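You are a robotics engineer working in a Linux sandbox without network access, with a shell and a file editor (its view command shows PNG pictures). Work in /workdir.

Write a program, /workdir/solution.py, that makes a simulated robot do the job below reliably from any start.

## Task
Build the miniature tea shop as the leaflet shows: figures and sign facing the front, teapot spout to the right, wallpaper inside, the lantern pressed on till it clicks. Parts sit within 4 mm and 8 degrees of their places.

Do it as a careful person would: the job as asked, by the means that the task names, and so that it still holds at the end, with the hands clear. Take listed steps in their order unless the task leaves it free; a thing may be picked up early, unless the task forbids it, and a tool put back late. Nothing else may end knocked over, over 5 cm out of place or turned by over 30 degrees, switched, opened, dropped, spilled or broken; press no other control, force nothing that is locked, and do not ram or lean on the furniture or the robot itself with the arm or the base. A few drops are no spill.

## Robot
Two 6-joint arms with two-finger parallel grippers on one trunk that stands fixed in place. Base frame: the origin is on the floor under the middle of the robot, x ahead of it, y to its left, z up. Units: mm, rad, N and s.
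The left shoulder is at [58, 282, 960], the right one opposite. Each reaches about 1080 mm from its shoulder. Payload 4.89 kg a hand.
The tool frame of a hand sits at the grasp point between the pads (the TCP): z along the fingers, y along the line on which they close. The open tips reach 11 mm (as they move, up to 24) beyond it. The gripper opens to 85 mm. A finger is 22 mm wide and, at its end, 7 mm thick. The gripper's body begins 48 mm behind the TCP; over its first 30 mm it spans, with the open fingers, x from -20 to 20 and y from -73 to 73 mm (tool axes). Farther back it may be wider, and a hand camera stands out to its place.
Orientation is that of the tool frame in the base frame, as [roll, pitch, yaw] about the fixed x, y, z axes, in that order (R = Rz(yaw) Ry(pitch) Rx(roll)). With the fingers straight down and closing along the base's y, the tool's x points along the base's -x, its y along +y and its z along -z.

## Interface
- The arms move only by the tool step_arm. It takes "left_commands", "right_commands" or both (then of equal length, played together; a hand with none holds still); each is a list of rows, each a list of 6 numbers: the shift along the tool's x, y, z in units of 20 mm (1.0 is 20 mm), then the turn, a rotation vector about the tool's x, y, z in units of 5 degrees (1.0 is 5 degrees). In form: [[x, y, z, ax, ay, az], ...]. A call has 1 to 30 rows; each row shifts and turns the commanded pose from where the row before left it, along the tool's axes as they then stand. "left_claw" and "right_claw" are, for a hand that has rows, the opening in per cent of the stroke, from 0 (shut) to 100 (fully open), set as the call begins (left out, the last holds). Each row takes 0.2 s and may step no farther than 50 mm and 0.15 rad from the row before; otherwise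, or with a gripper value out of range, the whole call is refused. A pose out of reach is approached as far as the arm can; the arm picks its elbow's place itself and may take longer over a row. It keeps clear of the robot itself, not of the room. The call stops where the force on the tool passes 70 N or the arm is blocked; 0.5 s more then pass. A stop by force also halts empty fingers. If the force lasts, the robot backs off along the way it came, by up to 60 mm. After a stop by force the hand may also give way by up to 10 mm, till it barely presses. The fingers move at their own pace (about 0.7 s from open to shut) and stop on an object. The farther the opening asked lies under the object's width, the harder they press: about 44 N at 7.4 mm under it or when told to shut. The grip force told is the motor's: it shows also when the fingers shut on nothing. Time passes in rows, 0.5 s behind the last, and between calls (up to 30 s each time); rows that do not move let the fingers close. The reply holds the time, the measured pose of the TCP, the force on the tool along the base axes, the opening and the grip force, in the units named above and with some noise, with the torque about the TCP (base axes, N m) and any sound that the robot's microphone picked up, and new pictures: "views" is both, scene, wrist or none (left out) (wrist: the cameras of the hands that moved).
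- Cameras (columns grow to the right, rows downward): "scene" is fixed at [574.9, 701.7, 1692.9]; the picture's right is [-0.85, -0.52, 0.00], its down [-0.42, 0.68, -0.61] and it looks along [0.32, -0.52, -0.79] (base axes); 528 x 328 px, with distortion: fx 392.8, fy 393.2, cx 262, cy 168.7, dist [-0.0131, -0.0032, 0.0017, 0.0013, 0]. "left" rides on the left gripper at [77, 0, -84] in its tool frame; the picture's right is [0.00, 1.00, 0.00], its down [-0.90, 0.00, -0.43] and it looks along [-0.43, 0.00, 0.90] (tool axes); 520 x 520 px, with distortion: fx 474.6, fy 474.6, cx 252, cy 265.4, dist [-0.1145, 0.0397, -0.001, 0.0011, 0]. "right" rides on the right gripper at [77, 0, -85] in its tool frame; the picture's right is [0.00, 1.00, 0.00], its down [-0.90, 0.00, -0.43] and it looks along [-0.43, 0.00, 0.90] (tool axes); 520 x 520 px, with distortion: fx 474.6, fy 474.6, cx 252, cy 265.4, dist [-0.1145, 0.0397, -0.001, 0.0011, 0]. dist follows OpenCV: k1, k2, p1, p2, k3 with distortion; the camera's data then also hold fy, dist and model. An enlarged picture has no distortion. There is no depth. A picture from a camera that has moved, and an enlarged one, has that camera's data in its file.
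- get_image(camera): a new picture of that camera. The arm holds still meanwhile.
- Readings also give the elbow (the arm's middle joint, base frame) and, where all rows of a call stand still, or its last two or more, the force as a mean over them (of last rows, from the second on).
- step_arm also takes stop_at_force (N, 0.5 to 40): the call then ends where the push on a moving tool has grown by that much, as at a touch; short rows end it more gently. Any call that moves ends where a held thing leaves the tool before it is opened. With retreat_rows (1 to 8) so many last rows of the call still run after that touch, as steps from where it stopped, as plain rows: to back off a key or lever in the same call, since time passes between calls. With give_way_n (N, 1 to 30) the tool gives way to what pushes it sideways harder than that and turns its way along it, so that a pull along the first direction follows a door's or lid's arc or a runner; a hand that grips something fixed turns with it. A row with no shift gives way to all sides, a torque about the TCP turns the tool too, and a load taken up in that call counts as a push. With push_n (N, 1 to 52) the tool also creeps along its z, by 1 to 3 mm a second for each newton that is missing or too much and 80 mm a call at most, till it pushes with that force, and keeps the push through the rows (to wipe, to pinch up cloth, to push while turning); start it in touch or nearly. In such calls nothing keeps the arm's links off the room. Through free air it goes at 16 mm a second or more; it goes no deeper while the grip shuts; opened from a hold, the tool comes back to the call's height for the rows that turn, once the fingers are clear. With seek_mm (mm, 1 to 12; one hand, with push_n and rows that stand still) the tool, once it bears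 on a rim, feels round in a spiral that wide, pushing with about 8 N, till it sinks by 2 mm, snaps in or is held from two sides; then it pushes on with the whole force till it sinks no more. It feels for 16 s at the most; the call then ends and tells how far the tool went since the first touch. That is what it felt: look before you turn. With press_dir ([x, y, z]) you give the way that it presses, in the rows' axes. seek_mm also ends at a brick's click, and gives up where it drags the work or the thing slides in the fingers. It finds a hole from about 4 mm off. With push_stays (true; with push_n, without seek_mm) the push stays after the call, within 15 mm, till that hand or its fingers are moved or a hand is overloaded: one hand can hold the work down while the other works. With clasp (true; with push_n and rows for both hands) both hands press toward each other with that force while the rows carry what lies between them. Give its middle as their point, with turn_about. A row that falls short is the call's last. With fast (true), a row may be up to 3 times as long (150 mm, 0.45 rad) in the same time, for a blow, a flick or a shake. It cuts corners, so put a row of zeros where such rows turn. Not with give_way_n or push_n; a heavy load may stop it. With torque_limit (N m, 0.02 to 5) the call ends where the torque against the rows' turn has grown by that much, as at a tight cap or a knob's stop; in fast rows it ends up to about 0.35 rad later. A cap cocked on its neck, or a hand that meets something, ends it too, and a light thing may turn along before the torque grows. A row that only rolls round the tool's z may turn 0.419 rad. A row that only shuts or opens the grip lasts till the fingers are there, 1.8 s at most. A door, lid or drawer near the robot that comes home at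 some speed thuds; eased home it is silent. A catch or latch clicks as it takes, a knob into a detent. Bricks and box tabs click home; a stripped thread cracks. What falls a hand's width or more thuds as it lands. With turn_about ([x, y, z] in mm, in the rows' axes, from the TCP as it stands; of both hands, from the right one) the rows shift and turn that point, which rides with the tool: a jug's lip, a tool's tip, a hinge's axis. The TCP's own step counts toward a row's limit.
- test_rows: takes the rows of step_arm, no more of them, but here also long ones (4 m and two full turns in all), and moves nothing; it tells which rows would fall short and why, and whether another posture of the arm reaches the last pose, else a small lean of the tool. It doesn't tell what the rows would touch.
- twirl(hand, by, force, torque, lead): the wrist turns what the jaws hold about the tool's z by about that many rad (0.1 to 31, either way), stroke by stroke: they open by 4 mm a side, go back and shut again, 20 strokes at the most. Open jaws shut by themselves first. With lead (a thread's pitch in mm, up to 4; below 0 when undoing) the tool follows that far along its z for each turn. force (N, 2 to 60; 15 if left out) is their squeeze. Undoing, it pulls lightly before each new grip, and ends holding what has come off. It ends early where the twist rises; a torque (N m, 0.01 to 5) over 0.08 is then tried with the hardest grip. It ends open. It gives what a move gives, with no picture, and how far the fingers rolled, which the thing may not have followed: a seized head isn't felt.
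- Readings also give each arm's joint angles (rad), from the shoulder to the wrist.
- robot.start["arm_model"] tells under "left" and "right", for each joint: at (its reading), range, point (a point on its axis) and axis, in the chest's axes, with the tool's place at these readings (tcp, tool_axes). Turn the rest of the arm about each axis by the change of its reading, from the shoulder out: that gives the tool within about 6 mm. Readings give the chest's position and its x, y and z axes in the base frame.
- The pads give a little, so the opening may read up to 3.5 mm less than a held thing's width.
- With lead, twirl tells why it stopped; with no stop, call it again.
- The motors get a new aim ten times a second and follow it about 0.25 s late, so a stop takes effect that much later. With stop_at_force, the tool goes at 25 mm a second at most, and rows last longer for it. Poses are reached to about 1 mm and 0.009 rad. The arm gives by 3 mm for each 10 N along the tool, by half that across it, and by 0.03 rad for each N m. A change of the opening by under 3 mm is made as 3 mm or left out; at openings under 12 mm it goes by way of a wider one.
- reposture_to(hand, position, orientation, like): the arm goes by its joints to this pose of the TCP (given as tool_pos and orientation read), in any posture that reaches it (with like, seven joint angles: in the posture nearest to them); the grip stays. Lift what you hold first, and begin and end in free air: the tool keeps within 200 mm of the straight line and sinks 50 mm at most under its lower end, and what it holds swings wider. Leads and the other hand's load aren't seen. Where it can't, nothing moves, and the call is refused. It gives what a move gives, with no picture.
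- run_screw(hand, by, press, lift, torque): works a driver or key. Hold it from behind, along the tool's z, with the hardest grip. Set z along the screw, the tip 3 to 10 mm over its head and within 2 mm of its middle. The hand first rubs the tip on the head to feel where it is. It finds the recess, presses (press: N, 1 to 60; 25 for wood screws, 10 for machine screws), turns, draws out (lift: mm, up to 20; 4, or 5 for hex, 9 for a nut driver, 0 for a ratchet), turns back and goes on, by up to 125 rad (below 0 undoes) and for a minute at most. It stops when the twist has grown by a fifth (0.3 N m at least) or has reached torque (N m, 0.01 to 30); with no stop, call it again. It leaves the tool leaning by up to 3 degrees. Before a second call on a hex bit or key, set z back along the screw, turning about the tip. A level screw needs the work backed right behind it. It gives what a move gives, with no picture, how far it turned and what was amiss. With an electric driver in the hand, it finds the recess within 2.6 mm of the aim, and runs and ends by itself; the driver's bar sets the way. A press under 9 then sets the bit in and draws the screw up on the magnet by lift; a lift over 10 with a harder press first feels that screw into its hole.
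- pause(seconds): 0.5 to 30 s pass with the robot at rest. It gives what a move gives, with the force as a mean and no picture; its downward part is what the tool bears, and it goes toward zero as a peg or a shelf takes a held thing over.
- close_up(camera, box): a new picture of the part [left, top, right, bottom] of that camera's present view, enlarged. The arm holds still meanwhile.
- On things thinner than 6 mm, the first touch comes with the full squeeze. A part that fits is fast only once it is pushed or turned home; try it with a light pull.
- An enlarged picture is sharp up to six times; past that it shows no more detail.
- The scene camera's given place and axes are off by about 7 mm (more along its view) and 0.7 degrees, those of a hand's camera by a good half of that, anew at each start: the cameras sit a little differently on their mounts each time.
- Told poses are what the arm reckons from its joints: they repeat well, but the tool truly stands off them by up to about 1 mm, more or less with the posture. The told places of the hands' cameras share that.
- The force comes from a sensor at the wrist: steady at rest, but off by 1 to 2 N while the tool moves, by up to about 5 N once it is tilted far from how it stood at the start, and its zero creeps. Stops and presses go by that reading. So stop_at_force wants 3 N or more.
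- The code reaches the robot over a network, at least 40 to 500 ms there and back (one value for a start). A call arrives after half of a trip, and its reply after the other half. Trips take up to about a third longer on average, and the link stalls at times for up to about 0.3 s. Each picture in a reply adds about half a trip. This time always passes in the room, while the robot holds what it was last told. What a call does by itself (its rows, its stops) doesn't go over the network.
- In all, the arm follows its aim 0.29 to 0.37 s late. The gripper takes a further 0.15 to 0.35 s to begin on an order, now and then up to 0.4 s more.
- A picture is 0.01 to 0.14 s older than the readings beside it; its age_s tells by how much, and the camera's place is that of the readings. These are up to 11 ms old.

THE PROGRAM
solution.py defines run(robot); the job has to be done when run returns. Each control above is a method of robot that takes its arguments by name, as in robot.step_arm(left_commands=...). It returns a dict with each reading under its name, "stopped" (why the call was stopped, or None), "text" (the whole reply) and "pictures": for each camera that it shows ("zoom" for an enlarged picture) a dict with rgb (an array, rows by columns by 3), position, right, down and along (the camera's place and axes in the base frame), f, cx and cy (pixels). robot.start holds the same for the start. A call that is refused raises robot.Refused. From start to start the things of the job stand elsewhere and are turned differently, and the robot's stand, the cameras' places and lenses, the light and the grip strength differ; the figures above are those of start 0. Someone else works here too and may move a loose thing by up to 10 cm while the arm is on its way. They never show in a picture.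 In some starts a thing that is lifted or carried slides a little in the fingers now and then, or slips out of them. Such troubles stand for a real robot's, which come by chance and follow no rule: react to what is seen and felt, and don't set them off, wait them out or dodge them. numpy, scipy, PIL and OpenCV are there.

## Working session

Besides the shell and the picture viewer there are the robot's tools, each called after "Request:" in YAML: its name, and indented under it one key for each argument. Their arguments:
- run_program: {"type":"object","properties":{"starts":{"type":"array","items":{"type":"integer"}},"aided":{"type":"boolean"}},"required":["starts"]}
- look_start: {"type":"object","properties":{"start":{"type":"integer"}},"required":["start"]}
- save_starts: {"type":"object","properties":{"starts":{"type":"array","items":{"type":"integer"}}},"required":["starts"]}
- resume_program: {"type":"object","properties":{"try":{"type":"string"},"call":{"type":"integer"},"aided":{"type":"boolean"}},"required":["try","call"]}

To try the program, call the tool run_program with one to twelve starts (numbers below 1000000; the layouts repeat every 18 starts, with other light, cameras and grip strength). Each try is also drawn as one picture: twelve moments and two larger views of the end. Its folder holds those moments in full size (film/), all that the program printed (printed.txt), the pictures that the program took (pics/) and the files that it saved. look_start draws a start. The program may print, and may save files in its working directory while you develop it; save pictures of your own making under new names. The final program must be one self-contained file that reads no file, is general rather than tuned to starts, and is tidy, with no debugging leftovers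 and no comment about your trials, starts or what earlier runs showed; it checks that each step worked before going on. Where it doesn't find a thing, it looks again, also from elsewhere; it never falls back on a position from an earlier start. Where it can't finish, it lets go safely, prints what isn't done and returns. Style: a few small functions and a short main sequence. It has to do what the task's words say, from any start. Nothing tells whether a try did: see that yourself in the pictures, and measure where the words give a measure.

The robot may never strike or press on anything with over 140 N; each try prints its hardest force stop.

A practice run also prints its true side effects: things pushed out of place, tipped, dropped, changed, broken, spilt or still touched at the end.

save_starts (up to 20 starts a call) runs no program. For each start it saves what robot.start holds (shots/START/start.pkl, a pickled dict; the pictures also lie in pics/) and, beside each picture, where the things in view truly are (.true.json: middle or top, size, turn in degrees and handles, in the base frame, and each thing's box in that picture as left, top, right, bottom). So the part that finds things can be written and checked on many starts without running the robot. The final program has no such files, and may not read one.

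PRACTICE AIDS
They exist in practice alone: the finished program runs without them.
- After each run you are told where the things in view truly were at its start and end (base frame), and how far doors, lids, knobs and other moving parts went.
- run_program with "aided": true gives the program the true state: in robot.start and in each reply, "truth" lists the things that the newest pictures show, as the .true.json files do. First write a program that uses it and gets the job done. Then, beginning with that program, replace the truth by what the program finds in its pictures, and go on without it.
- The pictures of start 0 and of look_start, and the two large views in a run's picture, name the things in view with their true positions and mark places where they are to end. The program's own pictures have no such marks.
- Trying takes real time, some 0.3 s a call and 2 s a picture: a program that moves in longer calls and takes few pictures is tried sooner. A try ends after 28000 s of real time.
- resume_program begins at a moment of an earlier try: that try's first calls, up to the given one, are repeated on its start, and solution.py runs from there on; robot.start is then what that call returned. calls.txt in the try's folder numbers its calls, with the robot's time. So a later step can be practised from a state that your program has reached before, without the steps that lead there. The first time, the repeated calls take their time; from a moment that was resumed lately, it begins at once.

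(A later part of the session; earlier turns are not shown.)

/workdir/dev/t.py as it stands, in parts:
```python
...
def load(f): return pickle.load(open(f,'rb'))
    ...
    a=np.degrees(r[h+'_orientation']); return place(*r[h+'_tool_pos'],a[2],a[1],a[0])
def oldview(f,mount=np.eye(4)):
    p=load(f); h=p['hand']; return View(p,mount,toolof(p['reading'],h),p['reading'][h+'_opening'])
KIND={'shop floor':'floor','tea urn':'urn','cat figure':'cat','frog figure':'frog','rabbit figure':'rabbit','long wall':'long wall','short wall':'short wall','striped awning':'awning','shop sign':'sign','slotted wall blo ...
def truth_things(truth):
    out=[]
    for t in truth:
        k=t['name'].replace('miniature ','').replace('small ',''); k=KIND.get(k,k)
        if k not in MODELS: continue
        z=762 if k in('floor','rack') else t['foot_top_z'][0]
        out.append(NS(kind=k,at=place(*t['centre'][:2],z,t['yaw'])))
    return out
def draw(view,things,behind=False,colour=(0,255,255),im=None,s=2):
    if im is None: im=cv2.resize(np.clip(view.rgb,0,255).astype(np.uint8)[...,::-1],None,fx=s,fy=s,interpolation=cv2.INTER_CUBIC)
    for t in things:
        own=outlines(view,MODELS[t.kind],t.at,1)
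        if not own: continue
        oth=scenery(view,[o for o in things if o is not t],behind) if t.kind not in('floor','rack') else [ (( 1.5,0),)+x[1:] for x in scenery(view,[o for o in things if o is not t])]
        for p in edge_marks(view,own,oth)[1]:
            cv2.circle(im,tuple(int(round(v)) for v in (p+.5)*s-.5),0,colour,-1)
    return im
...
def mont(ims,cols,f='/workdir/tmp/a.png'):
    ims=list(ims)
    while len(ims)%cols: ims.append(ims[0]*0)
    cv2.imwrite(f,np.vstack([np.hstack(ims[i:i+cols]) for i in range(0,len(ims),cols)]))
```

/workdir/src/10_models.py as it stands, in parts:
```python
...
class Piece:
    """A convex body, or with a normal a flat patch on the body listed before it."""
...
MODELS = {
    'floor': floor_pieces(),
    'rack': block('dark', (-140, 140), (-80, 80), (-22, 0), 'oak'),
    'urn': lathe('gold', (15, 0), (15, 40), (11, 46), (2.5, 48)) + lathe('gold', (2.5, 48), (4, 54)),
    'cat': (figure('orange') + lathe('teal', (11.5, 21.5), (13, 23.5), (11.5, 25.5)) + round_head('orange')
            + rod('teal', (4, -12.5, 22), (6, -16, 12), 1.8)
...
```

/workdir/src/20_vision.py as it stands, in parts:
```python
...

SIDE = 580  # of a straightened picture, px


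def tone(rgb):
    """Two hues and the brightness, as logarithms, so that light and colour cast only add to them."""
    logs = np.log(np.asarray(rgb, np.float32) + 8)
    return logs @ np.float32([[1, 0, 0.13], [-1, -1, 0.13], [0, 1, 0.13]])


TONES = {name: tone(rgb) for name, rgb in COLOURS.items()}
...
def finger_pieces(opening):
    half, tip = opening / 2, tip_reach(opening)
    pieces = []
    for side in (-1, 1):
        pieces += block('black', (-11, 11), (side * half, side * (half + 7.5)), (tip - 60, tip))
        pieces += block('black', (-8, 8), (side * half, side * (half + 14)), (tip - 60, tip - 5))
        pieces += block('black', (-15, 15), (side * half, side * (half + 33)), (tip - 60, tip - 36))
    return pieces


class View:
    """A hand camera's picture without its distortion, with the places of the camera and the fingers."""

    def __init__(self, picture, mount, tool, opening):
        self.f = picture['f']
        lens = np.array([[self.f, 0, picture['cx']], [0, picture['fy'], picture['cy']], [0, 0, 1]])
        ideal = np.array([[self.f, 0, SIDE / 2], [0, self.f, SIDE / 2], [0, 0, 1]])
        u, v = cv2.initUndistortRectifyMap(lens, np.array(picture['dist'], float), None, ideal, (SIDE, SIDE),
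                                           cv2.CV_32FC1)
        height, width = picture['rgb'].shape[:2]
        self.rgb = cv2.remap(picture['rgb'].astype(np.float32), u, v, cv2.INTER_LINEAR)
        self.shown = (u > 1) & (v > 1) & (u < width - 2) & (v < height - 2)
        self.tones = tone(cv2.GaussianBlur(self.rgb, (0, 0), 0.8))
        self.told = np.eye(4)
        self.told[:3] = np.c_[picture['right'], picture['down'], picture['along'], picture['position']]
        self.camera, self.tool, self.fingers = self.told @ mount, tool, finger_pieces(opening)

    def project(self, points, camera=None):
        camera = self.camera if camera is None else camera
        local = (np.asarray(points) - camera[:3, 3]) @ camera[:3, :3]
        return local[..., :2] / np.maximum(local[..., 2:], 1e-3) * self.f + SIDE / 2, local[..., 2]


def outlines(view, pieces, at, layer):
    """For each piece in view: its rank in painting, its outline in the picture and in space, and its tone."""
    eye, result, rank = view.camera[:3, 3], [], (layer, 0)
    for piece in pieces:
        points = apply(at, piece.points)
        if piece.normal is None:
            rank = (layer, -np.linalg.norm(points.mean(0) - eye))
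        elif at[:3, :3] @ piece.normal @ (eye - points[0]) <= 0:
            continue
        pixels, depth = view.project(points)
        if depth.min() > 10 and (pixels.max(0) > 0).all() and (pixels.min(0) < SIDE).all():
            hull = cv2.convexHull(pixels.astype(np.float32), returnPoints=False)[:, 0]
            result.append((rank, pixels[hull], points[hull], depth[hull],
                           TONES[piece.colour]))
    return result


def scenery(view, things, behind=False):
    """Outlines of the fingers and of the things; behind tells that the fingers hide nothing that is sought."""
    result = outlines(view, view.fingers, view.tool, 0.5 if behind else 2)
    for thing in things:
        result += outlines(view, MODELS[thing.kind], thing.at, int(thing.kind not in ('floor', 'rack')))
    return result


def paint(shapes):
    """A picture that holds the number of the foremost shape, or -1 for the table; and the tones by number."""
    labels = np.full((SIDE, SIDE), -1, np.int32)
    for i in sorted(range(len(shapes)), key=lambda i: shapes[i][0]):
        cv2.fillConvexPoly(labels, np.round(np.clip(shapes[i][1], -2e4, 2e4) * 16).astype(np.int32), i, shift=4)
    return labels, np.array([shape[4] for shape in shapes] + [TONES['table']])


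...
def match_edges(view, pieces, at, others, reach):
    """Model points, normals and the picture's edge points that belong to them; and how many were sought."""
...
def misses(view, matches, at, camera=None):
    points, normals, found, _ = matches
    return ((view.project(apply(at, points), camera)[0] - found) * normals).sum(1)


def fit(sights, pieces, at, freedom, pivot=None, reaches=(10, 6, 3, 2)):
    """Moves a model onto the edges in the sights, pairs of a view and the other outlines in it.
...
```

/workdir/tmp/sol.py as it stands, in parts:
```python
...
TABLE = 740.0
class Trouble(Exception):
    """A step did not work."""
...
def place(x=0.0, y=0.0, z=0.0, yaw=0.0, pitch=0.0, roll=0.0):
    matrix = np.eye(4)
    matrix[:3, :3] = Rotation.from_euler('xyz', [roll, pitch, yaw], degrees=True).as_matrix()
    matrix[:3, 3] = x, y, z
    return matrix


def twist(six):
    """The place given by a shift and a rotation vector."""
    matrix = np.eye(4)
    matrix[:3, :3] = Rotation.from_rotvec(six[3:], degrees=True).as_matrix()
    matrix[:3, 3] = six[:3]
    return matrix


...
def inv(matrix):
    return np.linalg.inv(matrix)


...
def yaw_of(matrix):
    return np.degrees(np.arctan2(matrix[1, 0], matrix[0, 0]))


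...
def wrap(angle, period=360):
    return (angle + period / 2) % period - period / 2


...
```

View /workdir/tmp/a.png

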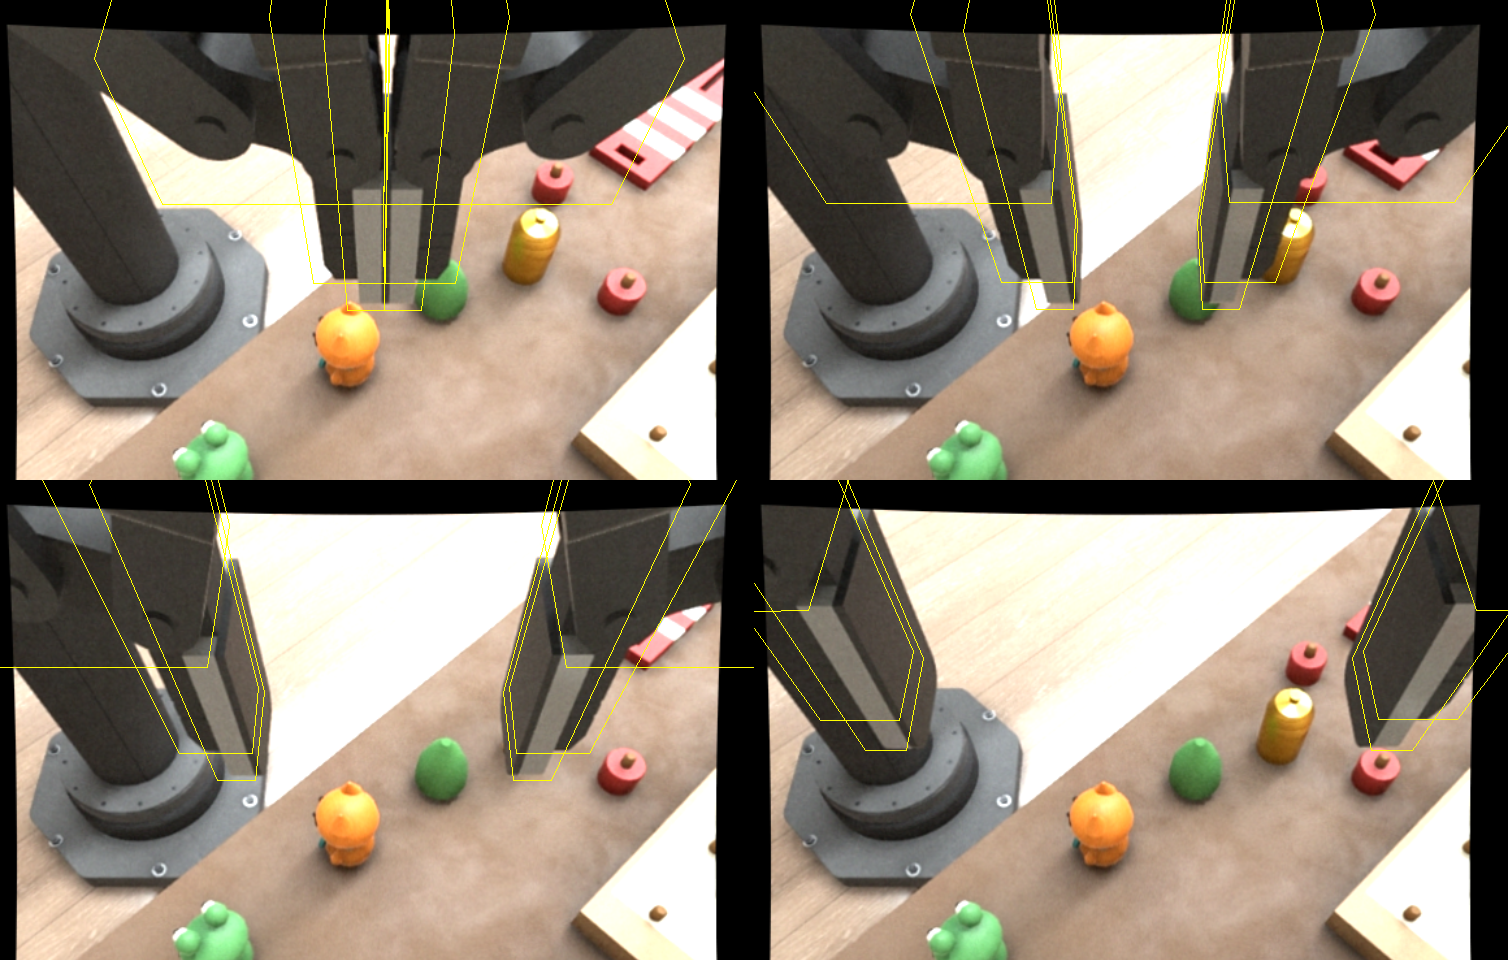

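```bash
cd /workdir; python - <<'E'
s=open('src/20_vision.py').read()
a=s.index('class View'); b=s.index('    def project')
s=s[:a]+'''class Eye:
    """What is learnt about a hand's camera: how it sits on its mount, and its colour cast."""

    def __init__(self):
        self.mount, self.cast = np.eye(4), np.zeros(3, np.float32)


class View:
    """A hand camera's picture without its distortion, with the places of the camera and the fingers."""

    def __init__(self, picture, eye, tool, opening):
        self.f = picture['f']
        lens = np.array([[self.f, 0, picture['cx']], [0, picture['fy'], picture['cy']], [0, 0, 1]])
        ideal = np.array([[self.f, 0, SIDE / 2], [0, self.f, SIDE / 2], [0, 0, 1]])
        u, v = cv2.initUndistortRectifyMap(lens, np.array(picture['dist'], float), None, ideal, (SIDE, SIDE),
                                           cv2.CV_32FC1)
        height, width = picture['rgb'].shape[:2]
        self.rgb = cv2.remap(picture['rgb'].astype(np.float32), u, v, cv2.INTER_LINEAR)
        self.shown = (u > 1) & (v > 1) & (u < width - 2) & (v < height - 2)
        self.raw_tones = tone(cv2.GaussianBlur(self.rgb, (0, 0), 0.8))
        self.told = np.eye(4)
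        self.told[:3] = np.c_[picture['right'], picture['down'], picture['along'], picture['position']]
        self.eye, self.tool, self.fingers = eye, tool, finger_pieces(opening)

    @property
    def camera(self):
        return self.told @ self.eye.mount

'''+s[b:]
s=s.replace("(tip - 60, tip - 36)","(tip - 60, tip - 40)")
s=s.replace("    eye, result, rank = view.camera[:3, 3], [], (layer, 0)","    camera = view.camera\n    eye, result, rank = camera[:3, 3], [], (layer, 0)").replace("pixels, depth = view.project(points)\n","pixels, depth = view.project(points, camera)\n")
open('src/20_vision.py','w').write(s.rstrip()+'\n\n\n')
E
cat > src/25_search.py <<'E'
def colour_share(sights, pieces, at):
    """The share of a model's visible pixels that have about the expected colour."""
    agreement = [np.zeros(1)]
    for view, others in sights:
        own = outlines(view, pieces, at, 1)
        labels, tones = paint(own + others)
        mine = (labels >= 0) & (labels < len(own)) & view.shown
        gaps = view.raw_tones[mine] - view.eye.cast - tones[labels[mine]]
        agreement.append(np.exp(-(gaps ** 2).sum(1) / 0.25 ** 2))
    return np.concatenate(agreement).mean()


def fit_upright(sights, kind, at, play=10.0, reaches=(10, 6, 3, 2)):
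    """Fits a thing that stands on something level. Returns its place and the merit of the fit, 0 to 1."""
    turn = 0 if SYMMETRY[kind] == 0 else 1.5 * play
    at, share, count = fit(sights, MODELS[kind], at, (play, play, 0, 0, 0, turn), reaches=reaches)
    return at, share * colour_share(sights, MODELS[kind], at) * min(count / 25, 1)


def table_map(views, colours, height):
    """The table from above at this height: positive where the colours show, negative where the table does."""
    grid = np.array([[CELL, 0, AREA[0][0]], [0, CELL, AREA[1][0]], [0, 0, TABLE + height], [0, 0, 1]])
    size = tuple(int((high - low) / CELL) for low, high in AREA)
    total = 0
    for view in views:
        tones = view.raw_tones - view.eye.cast
        width = np.clip(0.6 * np.linalg.norm(TONES[colours[0]] - TONES['table']), 0.1, 0.3)
        likeness = [np.exp(-((tones - TONES[name]) ** 2).sum(2) / width ** 2) for name in ('table', *colours)]
        clear = cv2.erode((view.shown & (paint(scenery(view, []))[0] < 0)).astype(np.float32), np.ones((15, 15)))
        lens = np.array([[view.f, 0, SIDE / 2], [0, view.f, SIDE / 2], [0, 0, 1]])
        total += cv2.warpPerspective(np.dstack([(np.max(likeness[1:], 0) - likeness[0]) * clear, clear]),
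                                     lens @ inv(view.camera)[:3] @ grid, size,
                                     flags=cv2.INTER_LINEAR | cv2.WARP_INVERSE_MAP)
    return total[..., 0] / np.maximum(total[..., 1], 1)


def candidates(views, kind, count):
    """The likeliest places of a kind of thing, by the colour and the outline of its top."""
    colours, height, *half = TOPS[kind]
    evidence = table_map(views, colours, height)
    rim = 6 + half[0] / 15
    span = int((np.hypot(half[0], half[-1]) + rim) / CELL) + 2
    x, y = np.meshgrid(*[np.arange(-span, span + 1) * CELL] * 2)
    yaws, scores = np.arange(0, 180, 250 / half[0]) if len(half) == 2 else [0], []
    for yaw in yaws:
        c, s = np.cos(np.radians(yaw)), np.sin(np.radians(yaw))
        outside = (np.maximum(abs(c * x + s * y) - half[0], abs(c * y - s * x) - half[1]) if len(half) == 2
                   else np.hypot(x, y) - half[0])
        inner, outer = outside < 0, (outside >= 0) & (outside < rim)
        scores.append(cv2.filter2D(evidence, -1, inner / inner.sum() - 0.7 * outer / outer.sum(),
                                   borderType=cv2.BORDER_CONSTANT))
    best, which, places = np.max(scores, 0), np.argmax(scores, 0), []
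    for _ in range(count):
        row, column = np.unravel_index(best.argmax(), best.shape)
        places.append(place(AREA[0][0] + column * CELL, AREA[1][0] + row * CELL, TABLE - FOOT.get(kind, 0),
                            yaws[which[row, column]]))
        cv2.circle(best, (int(column), int(row)), int(max(half[-1] / 2, 25) / CELL), -9, -1)
    return places


def fit_any_way_round(sights, kind, at):
    """The best fit over the ways in which the thing may be turned."""
    turns = [0] if SYMMETRY[kind] < 360 else range(0, 360, 180 if len(TOPS[kind]) == 4 else 30)
    return max((fit_upright(sights, kind, at @ place(yaw=turn)) for turn in turns), key=lambda result: result[1])


def detect(views, kinds, known):
    """Seeks one thing for each entry of kinds, apart from the known things. Returns those that it finds."""
    sights, fits, found = [(view, scenery(view, known)) for view in views], [], []
    for kind in sorted(set(kinds)):
        for at in candidates(views, kind, 2 + kinds.count(kind)):
            fits.append((kind, *fit_any_way_round(sights, kind, at)))
    for kind, at, merit in sorted(fits, key=lambda entry: -entry[2]):
        taken = any(np.linalg.norm((thing.at - at)[:2, 3]) < 20 for thing in known + found)
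        if merit > CONVINCING and not taken and sum(thing.kind == kind for thing in found) < kinds.count(kind):
            found.append(Thing(kind, at))
            found[-1].merit = merit
    return found


def learn_cast(eye, views):
    """The table fills most of these views, and its colour is known."""
    eye.cast = np.median(np.vstack([view.raw_tones[view.shown][::7] for view in views]), 0) - TONES['table']


def learn_mount(eye, views, floor):
    """Finds how the camera sits from views of the chequered floor. Returns the floor's place and the misfit."""
    pieces, matched = MODELS['floor'], []
    for view in views:
        sights = [(view, scenery(view, []))]
        starts = [floor @ place(x, y) for x, y in product((-9, 0, 9), repeat=2)]
        at, share, _ = max((fit(sights, pieces, start, (8, 8, 5, 1, 1, 2)) for start in starts), key=lambda f: f[2])
        if share > 0.6:
            matched.append((view, match_edges(view, pieces, at, sights[0][1], 2)))
    if len(matched) < 3:
        raise Trouble('the floor does not show well enough to check the camera')

    def errors(values):
        at = floor @ place(*values[6:9], values[9])
        return np.concatenate([misses(view, m, at, view.told @ twist(values[:6])) for view, m in matched]
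                              + [values[:9] / (1, 1, 1, 0.2, 0.2, 0.2, 99, 99, 0.05)])

    values = least_squares(errors, least_squares(errors, np.zeros(10)).x, loss='soft_l1', f_scale=0.4).x
    eye.mount = twist(values[:6])
    return floor @ place(*values[6:8], 0, values[9]), np.median(np.abs(errors(values))), values, len(matched)


E
cat >> src/10_models.py <<'E'
FOOT = {'floor': -22, 'rack': -22}  # where the origin is not at the foot
SYMMETRY = {kind: 0 for kind in MODELS}  # the least turn that leaves a thing as it was
SYMMETRY.update({kind: 360 for kind in ('floor', 'rack', 'cat', 'dresser', 'teapot', 'rabbit', 'frog', 'long wall',
                                        'short wall', 'sign')}, counter=180, awning=180)
TOPS = {  # what shows from above: colours, height, and radius or half length and half width
    'floor': (('white', 'grey', 'wood'), 22, 140, 95), 'rack': (('oak',), 22, 140, 80),
    'awning': (('red', 'white'), 10, 138, 26), 'counter': (('wood',), 31, 58, 16), 'dresser': (('sky',), 73, 26, 12),
    'urn': (('gold', 'yellow'), 30, 16), 'cat': (('orange',), 36, 18), 'cake': (('cream',), 18, 13),
    'teapot': (('teal',), 12, 12), 'stool': (('red', 'maroon'), 16, 13), 'table': (('white',), 36, 22),
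    'rabbit': (('purple',), 36, 18), 'frog': (('green',), 34, 18), 'lamp post': (('black',), 10, 14),
    'plant pot': (('clay',), 22, 16), 'lantern': (('yellow', 'black'), 14, 14), 'bush': (('leaf',), 15, 17)}


@dataclass(eq=False)
class Thing:
    kind: str
    at: np.ndarray


E
python - <<'E'
s=open('/workdir/src/20_vision.py').read()
s=s.replace("SIDE = 580  # of a straightened picture, px\n","""SIDE = 580  # of a straightened picture, px
AREA, CELL = ((560, 1180), (-700, 760)), 3.0  # the part of the table that is searched, and the search grid
CONVINCING = 0.25  # the least merit of a fit that counts as a sighting
""")
open('/workdir/src/20_vision.py','w').write(s)
s=open('/workdir/dev/t.py').read()
s=s.replace("def oldview(f,mount=np.eye(4)):","def oldview(f,eye=None):").replace("View(p,mount,","View(p,eye or Eye(),")
open('/workdir/dev/t.py','w').write(s)
E
cd dev; cat > t4.py <<'E'
from t import *
import os
D=['/workdir/runs/009_start19','/workdir/runs/009_start20']+sorted(glob.glob('/workdir/runs/011_start*'))
for d in D:
    t0=time.time()
    R=Eye(); vs=[oldview(d+f'/s{i}.pkl',R) for i in (0,1)]; learn_cast(R,vs)
    tr=truth_things(load(d+'/s1.pkl')['truth']); F=[t for t in tr if t.kind=='floor'][0].at
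    f=detect(vs,['floor'],[])
    if not f: print(d,'no floor'); continue
    print(d[-7:],'floor',(f[0].at-F)[:2,3],round(wrap(yaw_of(f[0].at)-yaw_of(F)),1),round(f[0].merit,2),round(time.time()-t0,1))
    try:
        at,mis,val,n=learn_mount(R,vs[1:]+[oldview(x,R) for x in sorted(glob.glob(d+'/fr*.pkl'))],f[0].at)
        print('   ',n,(at-F)[:2,3],round(wrap(yaw_of(at)-yaw_of(F)),1),round(mis,2),val[:6],val[8].round(2),round(time.time()-t0,1))
    except Trouble as e: print(e)
E
python t4.py
```

```text
start19 floor [ 1.09 -8.33] 0.2 0.36 1.1
    3 [ 0.45 -0.71] 0.0 0.13 [-2.51  4.77 -7.72  0.36 -0.44  0.11] -0.81 2.2
start20 floor [-2.34 -3.26] -0.1 0.81 0.9
    4 [ 0.15 -0.94] -0.2 0.13 [-1.4   1.65 -1.99  0.41  0.01  0.2 ] -0.79 2.4
start21 floor [-0.51  1.28] 0.1 0.84 0.9
the floor does not show well enough to check the camera
start22 floor [-0.99 -4.94] 0.2 0.81 0.9
    4 [ 0.24 -0.33] 0.1 0.14 [-4.69 -0.82  6.86  0.08 -0.19  0.03] -0.52 2.5
start23 floor [0.51 0.37] 0.2 0.88 1.0
    3 [-0.79  0.83] 0.6 0.12 [-2.37 -0.14 -1.93 -0.06  0.28 -0.35] -0.01 2.2
start24 floor [-1.35 -5.2 ] 0.2 0.77 1.0
    4 [-0.31 -0.47] 0.1 0.15 [-4.12  1.87 -0.67  0.26 -0.05  0.14] 0.26 2.7
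start25 floor [ 2.37 -2.93] -1.0 0.86 1.0
    3 [ 0.64 -0.74] -0.4 0.12 [-2.54  1.21 -3.56  0.16  0.19 -0.59] -0.01 2.3
start26 floor [ 1.65 -2.7 ] -0.3 0.86 1.1
    4 [ 0.01 -0.15] -0.0 0.18 [-0.46  4.54 -2.66  0.38 -0.13 -0.23] -0.02 2.9
start28 floor [2.45 3.87] -0.4 0.83 1.0
    4 [0.49 0.38] 0.1 0.13 [ 2.08 -1.19 -2.27 -0.17  0.16 -0.47] -0.36 2.8
start29 floor [-1.95 -7.69] 0.6 0.48 1.0
the floor does not show well enough to check the camera
```

```bash
cd /workdir/dev; cat > t5.py <<'E'
from t import *
import os
D=['/workdir/runs/009_start19','/workdir/runs/009_start20']+sorted(glob.glob('/workdir/runs/011_start*'))
SM=['urn','cat','dresser','counter','cake','teapot','stool','stool','table','frog','rabbit','plant pot','lamp post','bush','lantern']
out={}
for d in D:
    t0=time.time()
    R=Eye(); vs=[oldview(d+f'/s{i}.pkl',R) for i in (0,1)]; learn_cast(R,vs)
    tr={}
    for i in (0,1):
        for t in truth_things(load(d+f'/s{i}.pkl')['truth']): tr[t.kind,tuple(t.at[:2,3])]=t
    F=[t for t in tr.values() if t.kind=='floor'][0].at
    f=detect(vs,['floor'],[])
    try:
        f[0].at,mis,val,n=learn_mount(R,vs[1:]+[oldview(x,R) for x in sorted(glob.glob(d+'/fr*.pkl'))],f[0].at)
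    except Trouble as e: print(e)
    found=detect(vs,SM,f)
    s=d[-7:]+' %.0fs '%(time.time()-t0)
    for t in found:
        c=[o for o in tr.values() if o.kind==t.kind]
        if not c: s+=f'{t.kind}?{t.merit:.2f} '; continue
        o=min(c,key=lambda o:np.linalg.norm((o.at-t.at)[:2,3])); e=np.linalg.norm((o.at-t.at)[:2,3]); sy=SYMMETRY[t.kind]
        s+=f"{t.kind} {t.merit:.2f}/{e:.1f}"+(f"/{wrap(yaw_of(t.at)-yaw_of(o.at),sy):.0f}" if sy else '')+' '
    print(s,'MISSING',[(o.kind,o.at[:2,3]) for o in tr.values() if o.kind in SM and not any(t.kind==o.kind and np.linalg.norm((o.at-t.at)[:2,3])<10 for t in found)])
E
python t5.py
```

```text
start19 7s counter 0.89/1.1/-0 table 0.81/0.3 plant pot 0.76/0.5 dresser 0.75/0.2/-0 lamp post 0.72/0.8 cake 0.72/1.0 rabbit 0.69/0.3/4 cat 0.57/0.5/-15 stool 0.48/0.8 stool 0.48/0.7 frog 0.47/0.7/6 teapot 0.44/0.5/0 lantern?0.42  MISSING [('urn', array([ 669., -155.])), ('bush', array([717.,  52.]))]
start20 7s plant pot 0.84/0.6 dresser 0.83/0.5/180 table 0.82/1.1 counter 0.74/0.9/0 cake 0.72/0.7 lamp post 0.72/0.3 bush 0.67/1.4 rabbit 0.57/1.1/4 frog 0.47/1.3/7 lantern?0.41 teapot 0.39/0.9/-0 stool 0.37/0.7 urn 0.36/0.8 stool 0.35/0.9 cat 0.30/1.1/-116  MISSING []
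the floor does not show well enough to check the camera
start21 5s table 0.96/3.4 plant pot 0.87/2.1 cat 0.57/3.3/-11 bush 0.57/2.8 dresser 0.54/3.2/-0 teapot 0.49/3.4/-1 counter 0.47/3.0/-0 cake 0.47/1.2 lamp post 0.45/3.0 rabbit 0.38/3.9/21 frog 0.33/4.6/1 lantern?0.25  MISSING [('urn', array([700.,  90.])), ('stool', array([671., 155.])), ('stool', array([760., 114.]))]
start22 7s plant pot 0.85/0.4 dresser 0.81/0.6/-0 table 0.80/0.3 lamp post 0.80/0.7 counter 0.78/0.5/-0 cake 0.75/0.5 rabbit 0.62/0.5/8 bush 0.61/0.3 teapot 0.51/0.7/-1 stool 0.45/0.6 urn 0.42/0.6 stool 0.41/0.7 cat 0.40/0.5/6 lantern?0.36 frog 0.32/0.8/1  MISSING []
start23 6s counter 0.87/0.8/-0 plant pot 0.80/1.3 dresser 0.80/1.1/-0 cake 0.78/1.2 lamp post 0.78/1.1 bush 0.66/1.4 rabbit 0.65/1.2/3 stool 0.49/1.7 cat 0.48/1.4/78 teapot 0.44/1.8/2 lantern?0.43 stool 0.36/0.8 urn 0.33/0.9 frog 0.29/1.5/12  MISSING [('table', array([754., 122.]))]
start24 7s dresser 0.80/0.9/1 plant pot 0.79/0.5 table 0.79/0.6 lamp post 0.77/1.1 counter 0.72/0.4/-0 cake 0.72/1.4 bush 0.61/1.5 rabbit 0.61/0.6/4 cat 0.55/0.6/30 frog 0.48/0.4/8 stool 0.46/0.9 teapot 0.42/1.0/-1 lantern?0.36 stool 0.32/0.5  MISSING [('urn', array([ 846., -133.]))]
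start25 6s table 0.85/0.8 dresser 0.83/0.2/1 counter 0.81/0.6/0 lamp post 0.79/0.5 plant pot 0.79/0.2 cake 0.77/0.7 bush 0.60/0.3 rabbit 0.59/0.6/2 cat 0.54/0.2/8 stool 0.47/0.9 teapot 0.44/0.4/-0 lantern?0.39 frog 0.39/0.7/10 stool 0.39/0.6  MISSING [('urn', array([705., 128.]))]
start26 7s table 0.86/0.5 plant pot 0.80/0.5 cake 0.73/0.6 lamp post 0.71/0.6 dresser 0.66/0.2/180 rabbit 0.64/0.3/3 bush 0.55/0.9 frog 0.51/0.2/-4 cat 0.50/0.2/-11 teapot 0.45/1.0/-0 lantern?0.42 stool 0.41/0.4 stool 0.39/0.7 urn 0.35/0.3  MISSING [('counter', array([ 849., -467.]))]
start28 7s table 0.84/1.6 lamp post 0.82/0.9 dresser 0.82/1.2/-0 plant pot 0.73/0.9 cake 0.72/1.8 counter 0.71/1.2/-0 rabbit 0.64/0.7/8 bush 0.62/1.3 cat 0.55/0.9/-29 stool 0.55/0.6 stool 0.50/2.0 teapot 0.44/1.2/1 frog 0.43/0.2/-9 lantern?0.39 urn 0.29/0.5  MISSING []
the floor does not show well enough to check the camera
start29 5s counter 0.81/5.6/0 plant pot 0.76/8.2 lamp post 0.76/5.2 rabbit 0.60/5.7/8 table 0.49/8.6 dresser 0.41/5.0/0 cake 0.35/8.9 teapot 0.35/4.4/-177 frog 0.30/5.5/1 bush 0.27/4.7  MISSING [('urn', array([ 811., -228.])), ('stool', array([ 738., -257.])), ('stool', array([749.,  60.])), ('cat', array([670.,  84.]))]
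```

```bash
cd /workdir; python - <<'E'
s=open('src/10_models.py').read()
s=s.replace('''FOOT = {''','''SLOT = 12.0  # how deep the walls and the sign stand in their slots
RACKED = [('long wall', 0, 60), ('short wall', -70, 0), ('short wall', 70, 0), ('sign', 0, -60)]
SUNK = {kind: [Piece(p.colour, np.maximum(p.points, (-np.inf, -np.inf, SLOT)), p.normal) for p in MODELS[kind]]
        for kind, _, _ in RACKED}
MODELS['full rack'] = MODELS['rack'] + [Piece(p.colour, p.points + (x, y, -SLOT), p.normal)
                                        for kind, x, y in RACKED for p in SUNK[kind]]
FOOT = {''')
open('src/10_models.py','w').write(s)
E
cat src/10_models.py | tail -25 | head -12
```

```text
SLOT = 12.0  # how deep the walls and the sign stand in their slots
RACKED = [('long wall', 0, 60), ('short wall', -70, 0), ('short wall', 70, 0), ('sign', 0, -60)]
SUNK = {kind: [Piece(p.colour, np.maximum(p.points, (-np.inf, -np.inf, SLOT)), p.normal) for p in MODELS[kind]]
        for kind, _, _ in RACKED}
MODELS['full rack'] = MODELS['rack'] + [Piece(p.colour, p.points + (x, y, -SLOT), p.normal)
                                        for kind, x, y in RACKED for p in SUNK[kind]]
FOOT = {'floor': -22, 'rack': -22}  # where the origin is not at the foot
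SYMMETRY = {kind: 0 for kind in MODELS}  # the least turn that leaves a thing as it was
SYMMETRY.update({kind: 360 for kind in ('floor', 'rack', 'cat', 'dresser', 'teapot', 'rabbit', 'frog', 'long wall',
                                        'short wall', 'sign')}, counter=180, awning=180)
TOPS = {  # what shows from above: colours, height, and radius or half length and half width
    'floor': (('white', 'grey', 'wood'), 22, 140, 95), 'rack': (('oak',), 22, 140, 80),
```

```bash
cd /workdir; python - <<'E'
s=open('src/20_vision.py').read()
s=s.replace('''            rank = (layer, -np.linalg.norm(points.mean(0) - eye))
''','''            distances = np.linalg.norm(points - eye, axis=1)
            rank = (layer, -(distances.max() if len(points) == 8 else distances.mean()))  # boxes bear other pieces
''')
s=s.replace("def outlines(view, pieces, at, layer):","def outlines(view, pieces, at, layer=0):")
s=s.replace("0.5 if behind else 2","-1 if behind else 1")
s=s.replace("MODELS[thing.kind], thing.at, int(thing.kind not in ('floor', 'rack')))","thing.pieces, thing.at)")
s=s.replace("outlines(view, pieces, at, 1)","outlines(view, pieces, at)")
open('src/20_vision.py','w').write(s)
s=open('src/25_search.py').read()
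s=s.replace("outlines(view, pieces, at, 1)","outlines(view, pieces, at)")
s=s.replace('''        gaps = view.raw_tones[mine] - view.eye.cast - tones[labels[mine]]
        agreement.append(np.exp(-(gaps ** 2).sum(1) / 0.25 ** 2))''','''        expected = tones[labels[mine]]
        play = 0.12 + 0.4 * np.linalg.norm(expected - TONES['table'], axis=1)
        agreement.append(np.exp(-((view.raw_tones[mine] - view.eye.cast - expected) ** 2).sum(1) / play ** 2))''')
open('src/25_search.py','w').write(s)
s=open('src/10_models.py').read()
s=s.replace("FOOT = {'floor': -22, 'rack': -22}","FOOT = {'floor': -22, 'rack': -22, 'full rack': -22}")
s=s.replace("('floor', 'rack', 'cat', 'dresser', 'teapot', 'rabbit', 'frog', 'long wall',\n                                        'short wall', 'sign')","('floor', 'rack', 'full rack', 'cat', 'dresser', 'teapot', 'rabbit', 'frog',\n                                        'long wall', 'short wall', 'sign')")
s=s.replace("'rack': (('oak',), 22, 140, 80),","'rack': (('oak',), 22, 140, 80),\n    'full rack': (('oak',), 22, 140, 80),")
s=s.replace("    at: np.ndarray\n","""    at: np.ndarray
    sunk: bool = False

    @property
    def pieces(self):
        return (SUNK if self.sunk else MODELS)[self.kind]
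""")
open('src/10_models.py','w').write(s)
s=open('dev/t.py').read()
a=s.index("        own=outlines"); b=s.index("        for p in edge_marks")
s=s[:a]+"        own=outlines(view,t.pieces,t.at)\n        if not own: continue\n        oth=scenery(view,[o for o in things if o is not t],behind)\n"+s[b:]
s=s.replace("NS(kind=k,at=place(*t['centre'][:2],z,t['yaw']))","Thing(k,place(*t['centre'][:2],z,t['yaw']))")
open('dev/t.py','w').write(s)
E
cd dev; cat > t6.py <<'E'
from t import *
ims=[]
for d in ['/workdir/runs/009_start19','/workdir/runs/009_start20']:
    R=Eye(); vs=[oldview(d+f'/s{i}.pkl',R) for i in (2,3)]; learn_cast(R,vs)
    f=detect(vs,['floor'],[])
    try:
        f[0].at,mis,val,n=learn_mount(R,vs[1:]+[oldview(x,R) for x in sorted(glob.glob(d+'/fl*.pkl'))],f[0].at); print(val,n,mis)
    except Trouble as e: print(e)
    rv=oldview(d+'/rack.pkl',R)
    found=detect(vs,['full rack','awning'],f)
    print([(t.kind,t.at[:3,3],round(yaw_of(t.at),1),round(t.merit,2)) for t in found],[(t.at[:3,3],yaw_of(t.at)) for t in truth_things(load(d+'/s3.pkl')['truth']) if t.kind=='long wall'])
    ims+=[draw(v,f+found,s=1.3)[::-1,::-1] for v in (vs[1],rv)]
mont(ims,2)
E
python t6.py
```

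```text
[-1.05  0.56  3.23 -0.46 -0.03 -0.09 -2.7  -4.12 -0.74  0.04] 4 0.1353120994650835
[('awning', array([729.35, 274.02, 740.  ]), np.float64(75.0), np.float64(0.62))] [(array([1029.,  269.,  750.]), np.float64(-86.0))]
[-2.17  0.42 -1.3   0.59 -0.02  0.07  3.17  4.01  0.98 -0.11] 3 0.12567938469540457
[('full rack', array([924.88, 406.2 , 762.  ]), np.float64(-80.2), np.float64(0.68)), ('awning', array([733.4 , 455.28, 740.  ]), np.float64(72.4), np.float64(0.68))] [(array([984., 417., 750.]), np.float64(-80.0))]
```

View /workdir/tmp/a.png

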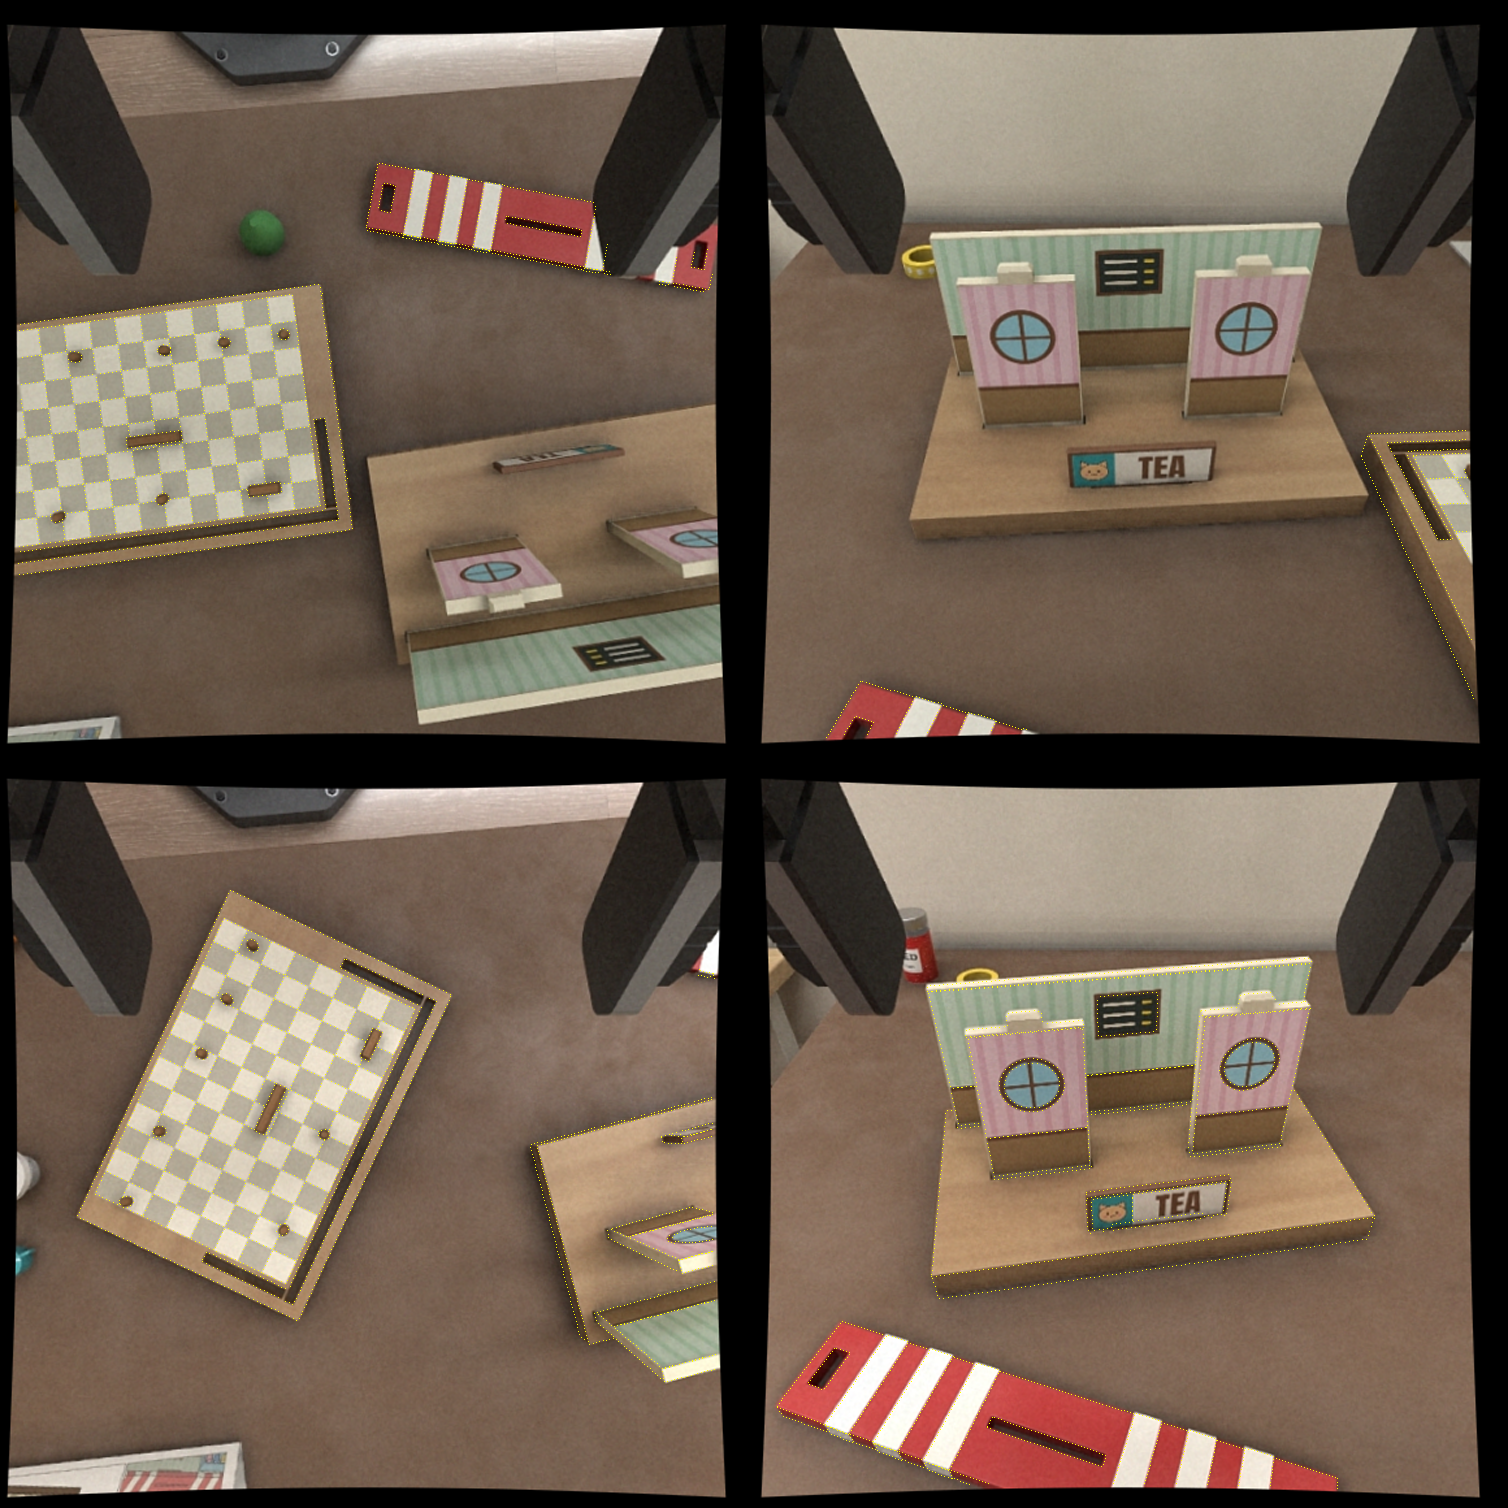

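```bash
cd /workdir; python - <<'E'
s=open('src/10_models.py').read()
s=s.replace("'full rack': (('oak',), 22, 140, 80),","'full rack': (('cream',), 136, 130, 4),")
open('src/10_models.py','w').write(s)
s=open('src/25_search.py').read()
s=s.replace('''    return max((fit_upright(sights, kind, at @ place(yaw=turn)) for turn in turns), key=lambda result: result[1])''','''    origin = place(y=-60 if kind == 'full rack' else 0)  # a full rack is spotted by its long wall
    return max((fit_upright(sights, kind, at @ place(yaw=turn) @ origin) for turn in turns), key=lambda f: f[1])''')
open('src/25_search.py','w').write(s)
E
cd dev; python t6.py; cat > lay.py <<'E'
from t import *
import json
L={}
for i in range(18):
    st=load(f'/workdir/shots/{i}/start.pkl'); tr={}
    for c in('scene','left','right'):
        for t in truth_things(json.load(open(f'/workdir/shots/{i}/pics/000_{c}.true.json'))['things']): tr[t.kind,tuple(t.at[:2,3])]=t
    th=list(tr.values())
    e=Eye(); v=View(st['pictures']['scene'],e,place(0,0,3000),80); learn_cast(e,[v]); e.cast=np.median(v.raw_tones[250:330,200:380].reshape(-1,3),0)-TONES['table']
    F=[t for t in th if t.kind=='floor'][0]
    ft=fit([(v,[])],MODELS['floor'],F.at,(15,15,0,0,0,1),reaches=(8,5,3,2))
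    sol.CONVINCING=0.03
    P=v.project(F.at[:3,3]+[0,0,0])[0]
    tab=table_map([v],('red',),0)
    pts=v.project(np.c_[np.random.uniform(650,1050,3000),np.random.uniform(-400,500,3000),np.full(3000,740)])[0].astype(int); pts=pts[(pts>0).all(1)&(pts<580).all(1)]; pts=pts[v.shown[pts[:,1],pts[:,0]]]
    e.cast=np.median(v.raw_tones[pts[:,1],pts[:,0]],0)-TONES['table']
    need=['awning']+[k for k in ('lantern',) if not any(t.kind==k for t in th)]
    for k in need:
        for at in candidates([v],k,4):
            if k=='awning' or all(np.linalg.norm((at-t.at)[:2,3])>(40 if t.kind!='floor' else 130) for t in th): th.append(Thing(k,at)); break
    L[i]=[(t.kind,t.at) for t in th]
    print(i,len(th),[(t.kind,t.at[:2,3].round(),round(yaw_of(t.at))) for t in th if t.kind in('floor','long wall','awning','lantern')])
pickle.dump(L,open('/workdir/tmp/lay0.pkl','wb'))
E
python lay.py 2>&1 | sed 's/array//g'
```

```text
[-1.05  0.56  3.23 -0.46 -0.03 -0.09 -2.7  -4.12 -0.74  0.04] 4 0.1353120994650835
[('full rack', array([968.7 , 264.95, 762.  ]), np.float64(-86.0), np.float64(0.63)), ('awning', array([729.35, 274.02, 740.  ]), np.float64(75.0), np.float64(0.62))] [(array([1029.,  269.,  750.]), np.float64(-86.0))]
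[-2.17  0.42 -1.3   0.59 -0.02  0.07  3.17  4.01  0.98 -0.11] 3 0.12567938469540457
[('full rack', array([924.88, 406.2 , 762.  ]), np.float64(-80.2), np.float64(0.68)), ('awning', array([733.4 , 455.28, 740.  ]), np.float64(72.4), np.float64(0.68))] [(array([984., 417., 750.]), np.float64(-80.0))]
0 18 [('floor', ([908., 104.]), -88), ('long wall', ([1005.,  434.]), -103), ('awning', ([719., 302.]), 114), ('lantern', ([ 833., -211.]), 0)]
1 18 [('floor', ([864., -40.]), -87), ('long wall', ([1029.,  269.]), -86), ('awning', ([1076.,  320.]), 94), ('lantern', ([ 785., -520.]), 0)]
2 17 [('floor', ([820.,  47.]), -30), ('long wall', ([984., 417.]), -80), ('awning', ([710., 461.]), 72)]
3 18 [('floor', ([897., 149.]), -91), ('long wall', ([986., 473.]), -92), ('awning', ([704., 341.]), 89), ('lantern', ([605.,  68.]), 0)]
4 18 [('floor', ([890.,  60.]), -87), ('long wall', ([979., 402.]), -101), ('awning', ([710., 410.]), 62), ('lantern', ([ 743., -172.]), 0)]
5 18 [('floor', ([919.,  31.]), -90), ('long wall', ([969., 406.]), -78), ('awning', ([704., 344.]), 72), ('lantern', ([ 764., -691.]), 0)]
6 18 [('floor', ([856.,  49.]), -156), ('long wall', ([1048.,  400.]), -70), ('awning', ([851., 110.]), 24), ('lantern', ([ 776., -184.]), 0)]
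7 18 [('floor', ([907.,  91.]), -88), ('long wall', ([935., 400.]), -90), ('awning', ([584., -13.]), 91), ('lantern', ([761., 716.]), 0)]
8 18 [('floor', ([883.,  47.]), -88), ('long wall', ([995., 374.]), -95), ('awning', ([713., 374.]), 83), ('lantern', ([ 683., -319.]), 0)]
9 18 [('floor', ([889.,  -6.]), -91), ('long wall', ([1003.,  312.]), -91), ('awning', ([749., 419.]), 111), ('lantern', ([ 593., -385.]), 0)]
10 18 [('floor', ([794.,  64.]), -177), ('long wall', ([1024.,  376.]), -86), ('awning', ([740., 371.]), 72), ('lantern', ([ 617., -241.]), 0)]
11 18 [('floor', ([915., 126.]), -91), ('long wall', ([902., 485.]), -107), ('awning', ([665., 410.]), 92), ('lantern', ([572.,  20.]), 0)]
12 18 [('floor', ([903.,  55.]), -175), ('long wall', ([948., 400.]), -99), ('awning', ([686., 356.]), 91), ('lantern', ([ 746., -325.]), 0)]
13 18 [('floor', ([857., 111.]), -85), ('long wall', ([909., 456.]), -74), ('awning', ([686., 434.]), 83), ('lantern', ([ 860., -295.]), 0)]
14 18 [('floor', ([818.,  94.]), 96), ('long wall', ([994., 439.]), -83), ('awning', ([749., 539.]), 78), ('lantern', ([ 764., -115.]), 0)]
15 18 [('floor', ([876., 155.]), -89), ('long wall', ([933., 522.]), -78), ('awning', ([593., 293.]), 89), ('lantern', ([665., 494.]), 0)]
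16 18 [('floor', ([858.,  55.]), -29), ('long wall', ([959., 371.]), -87), ('awning', ([692., 404.]), 71), ('lantern', ([686., -31.]), 0)]
17 18 [('floor', ([827.,  21.]), -12), ('long wall', ([980., 357.]), -112), ('awning', ([695., 338.]), 96), ('lantern', ([ 716., -349.]), 0)]
```

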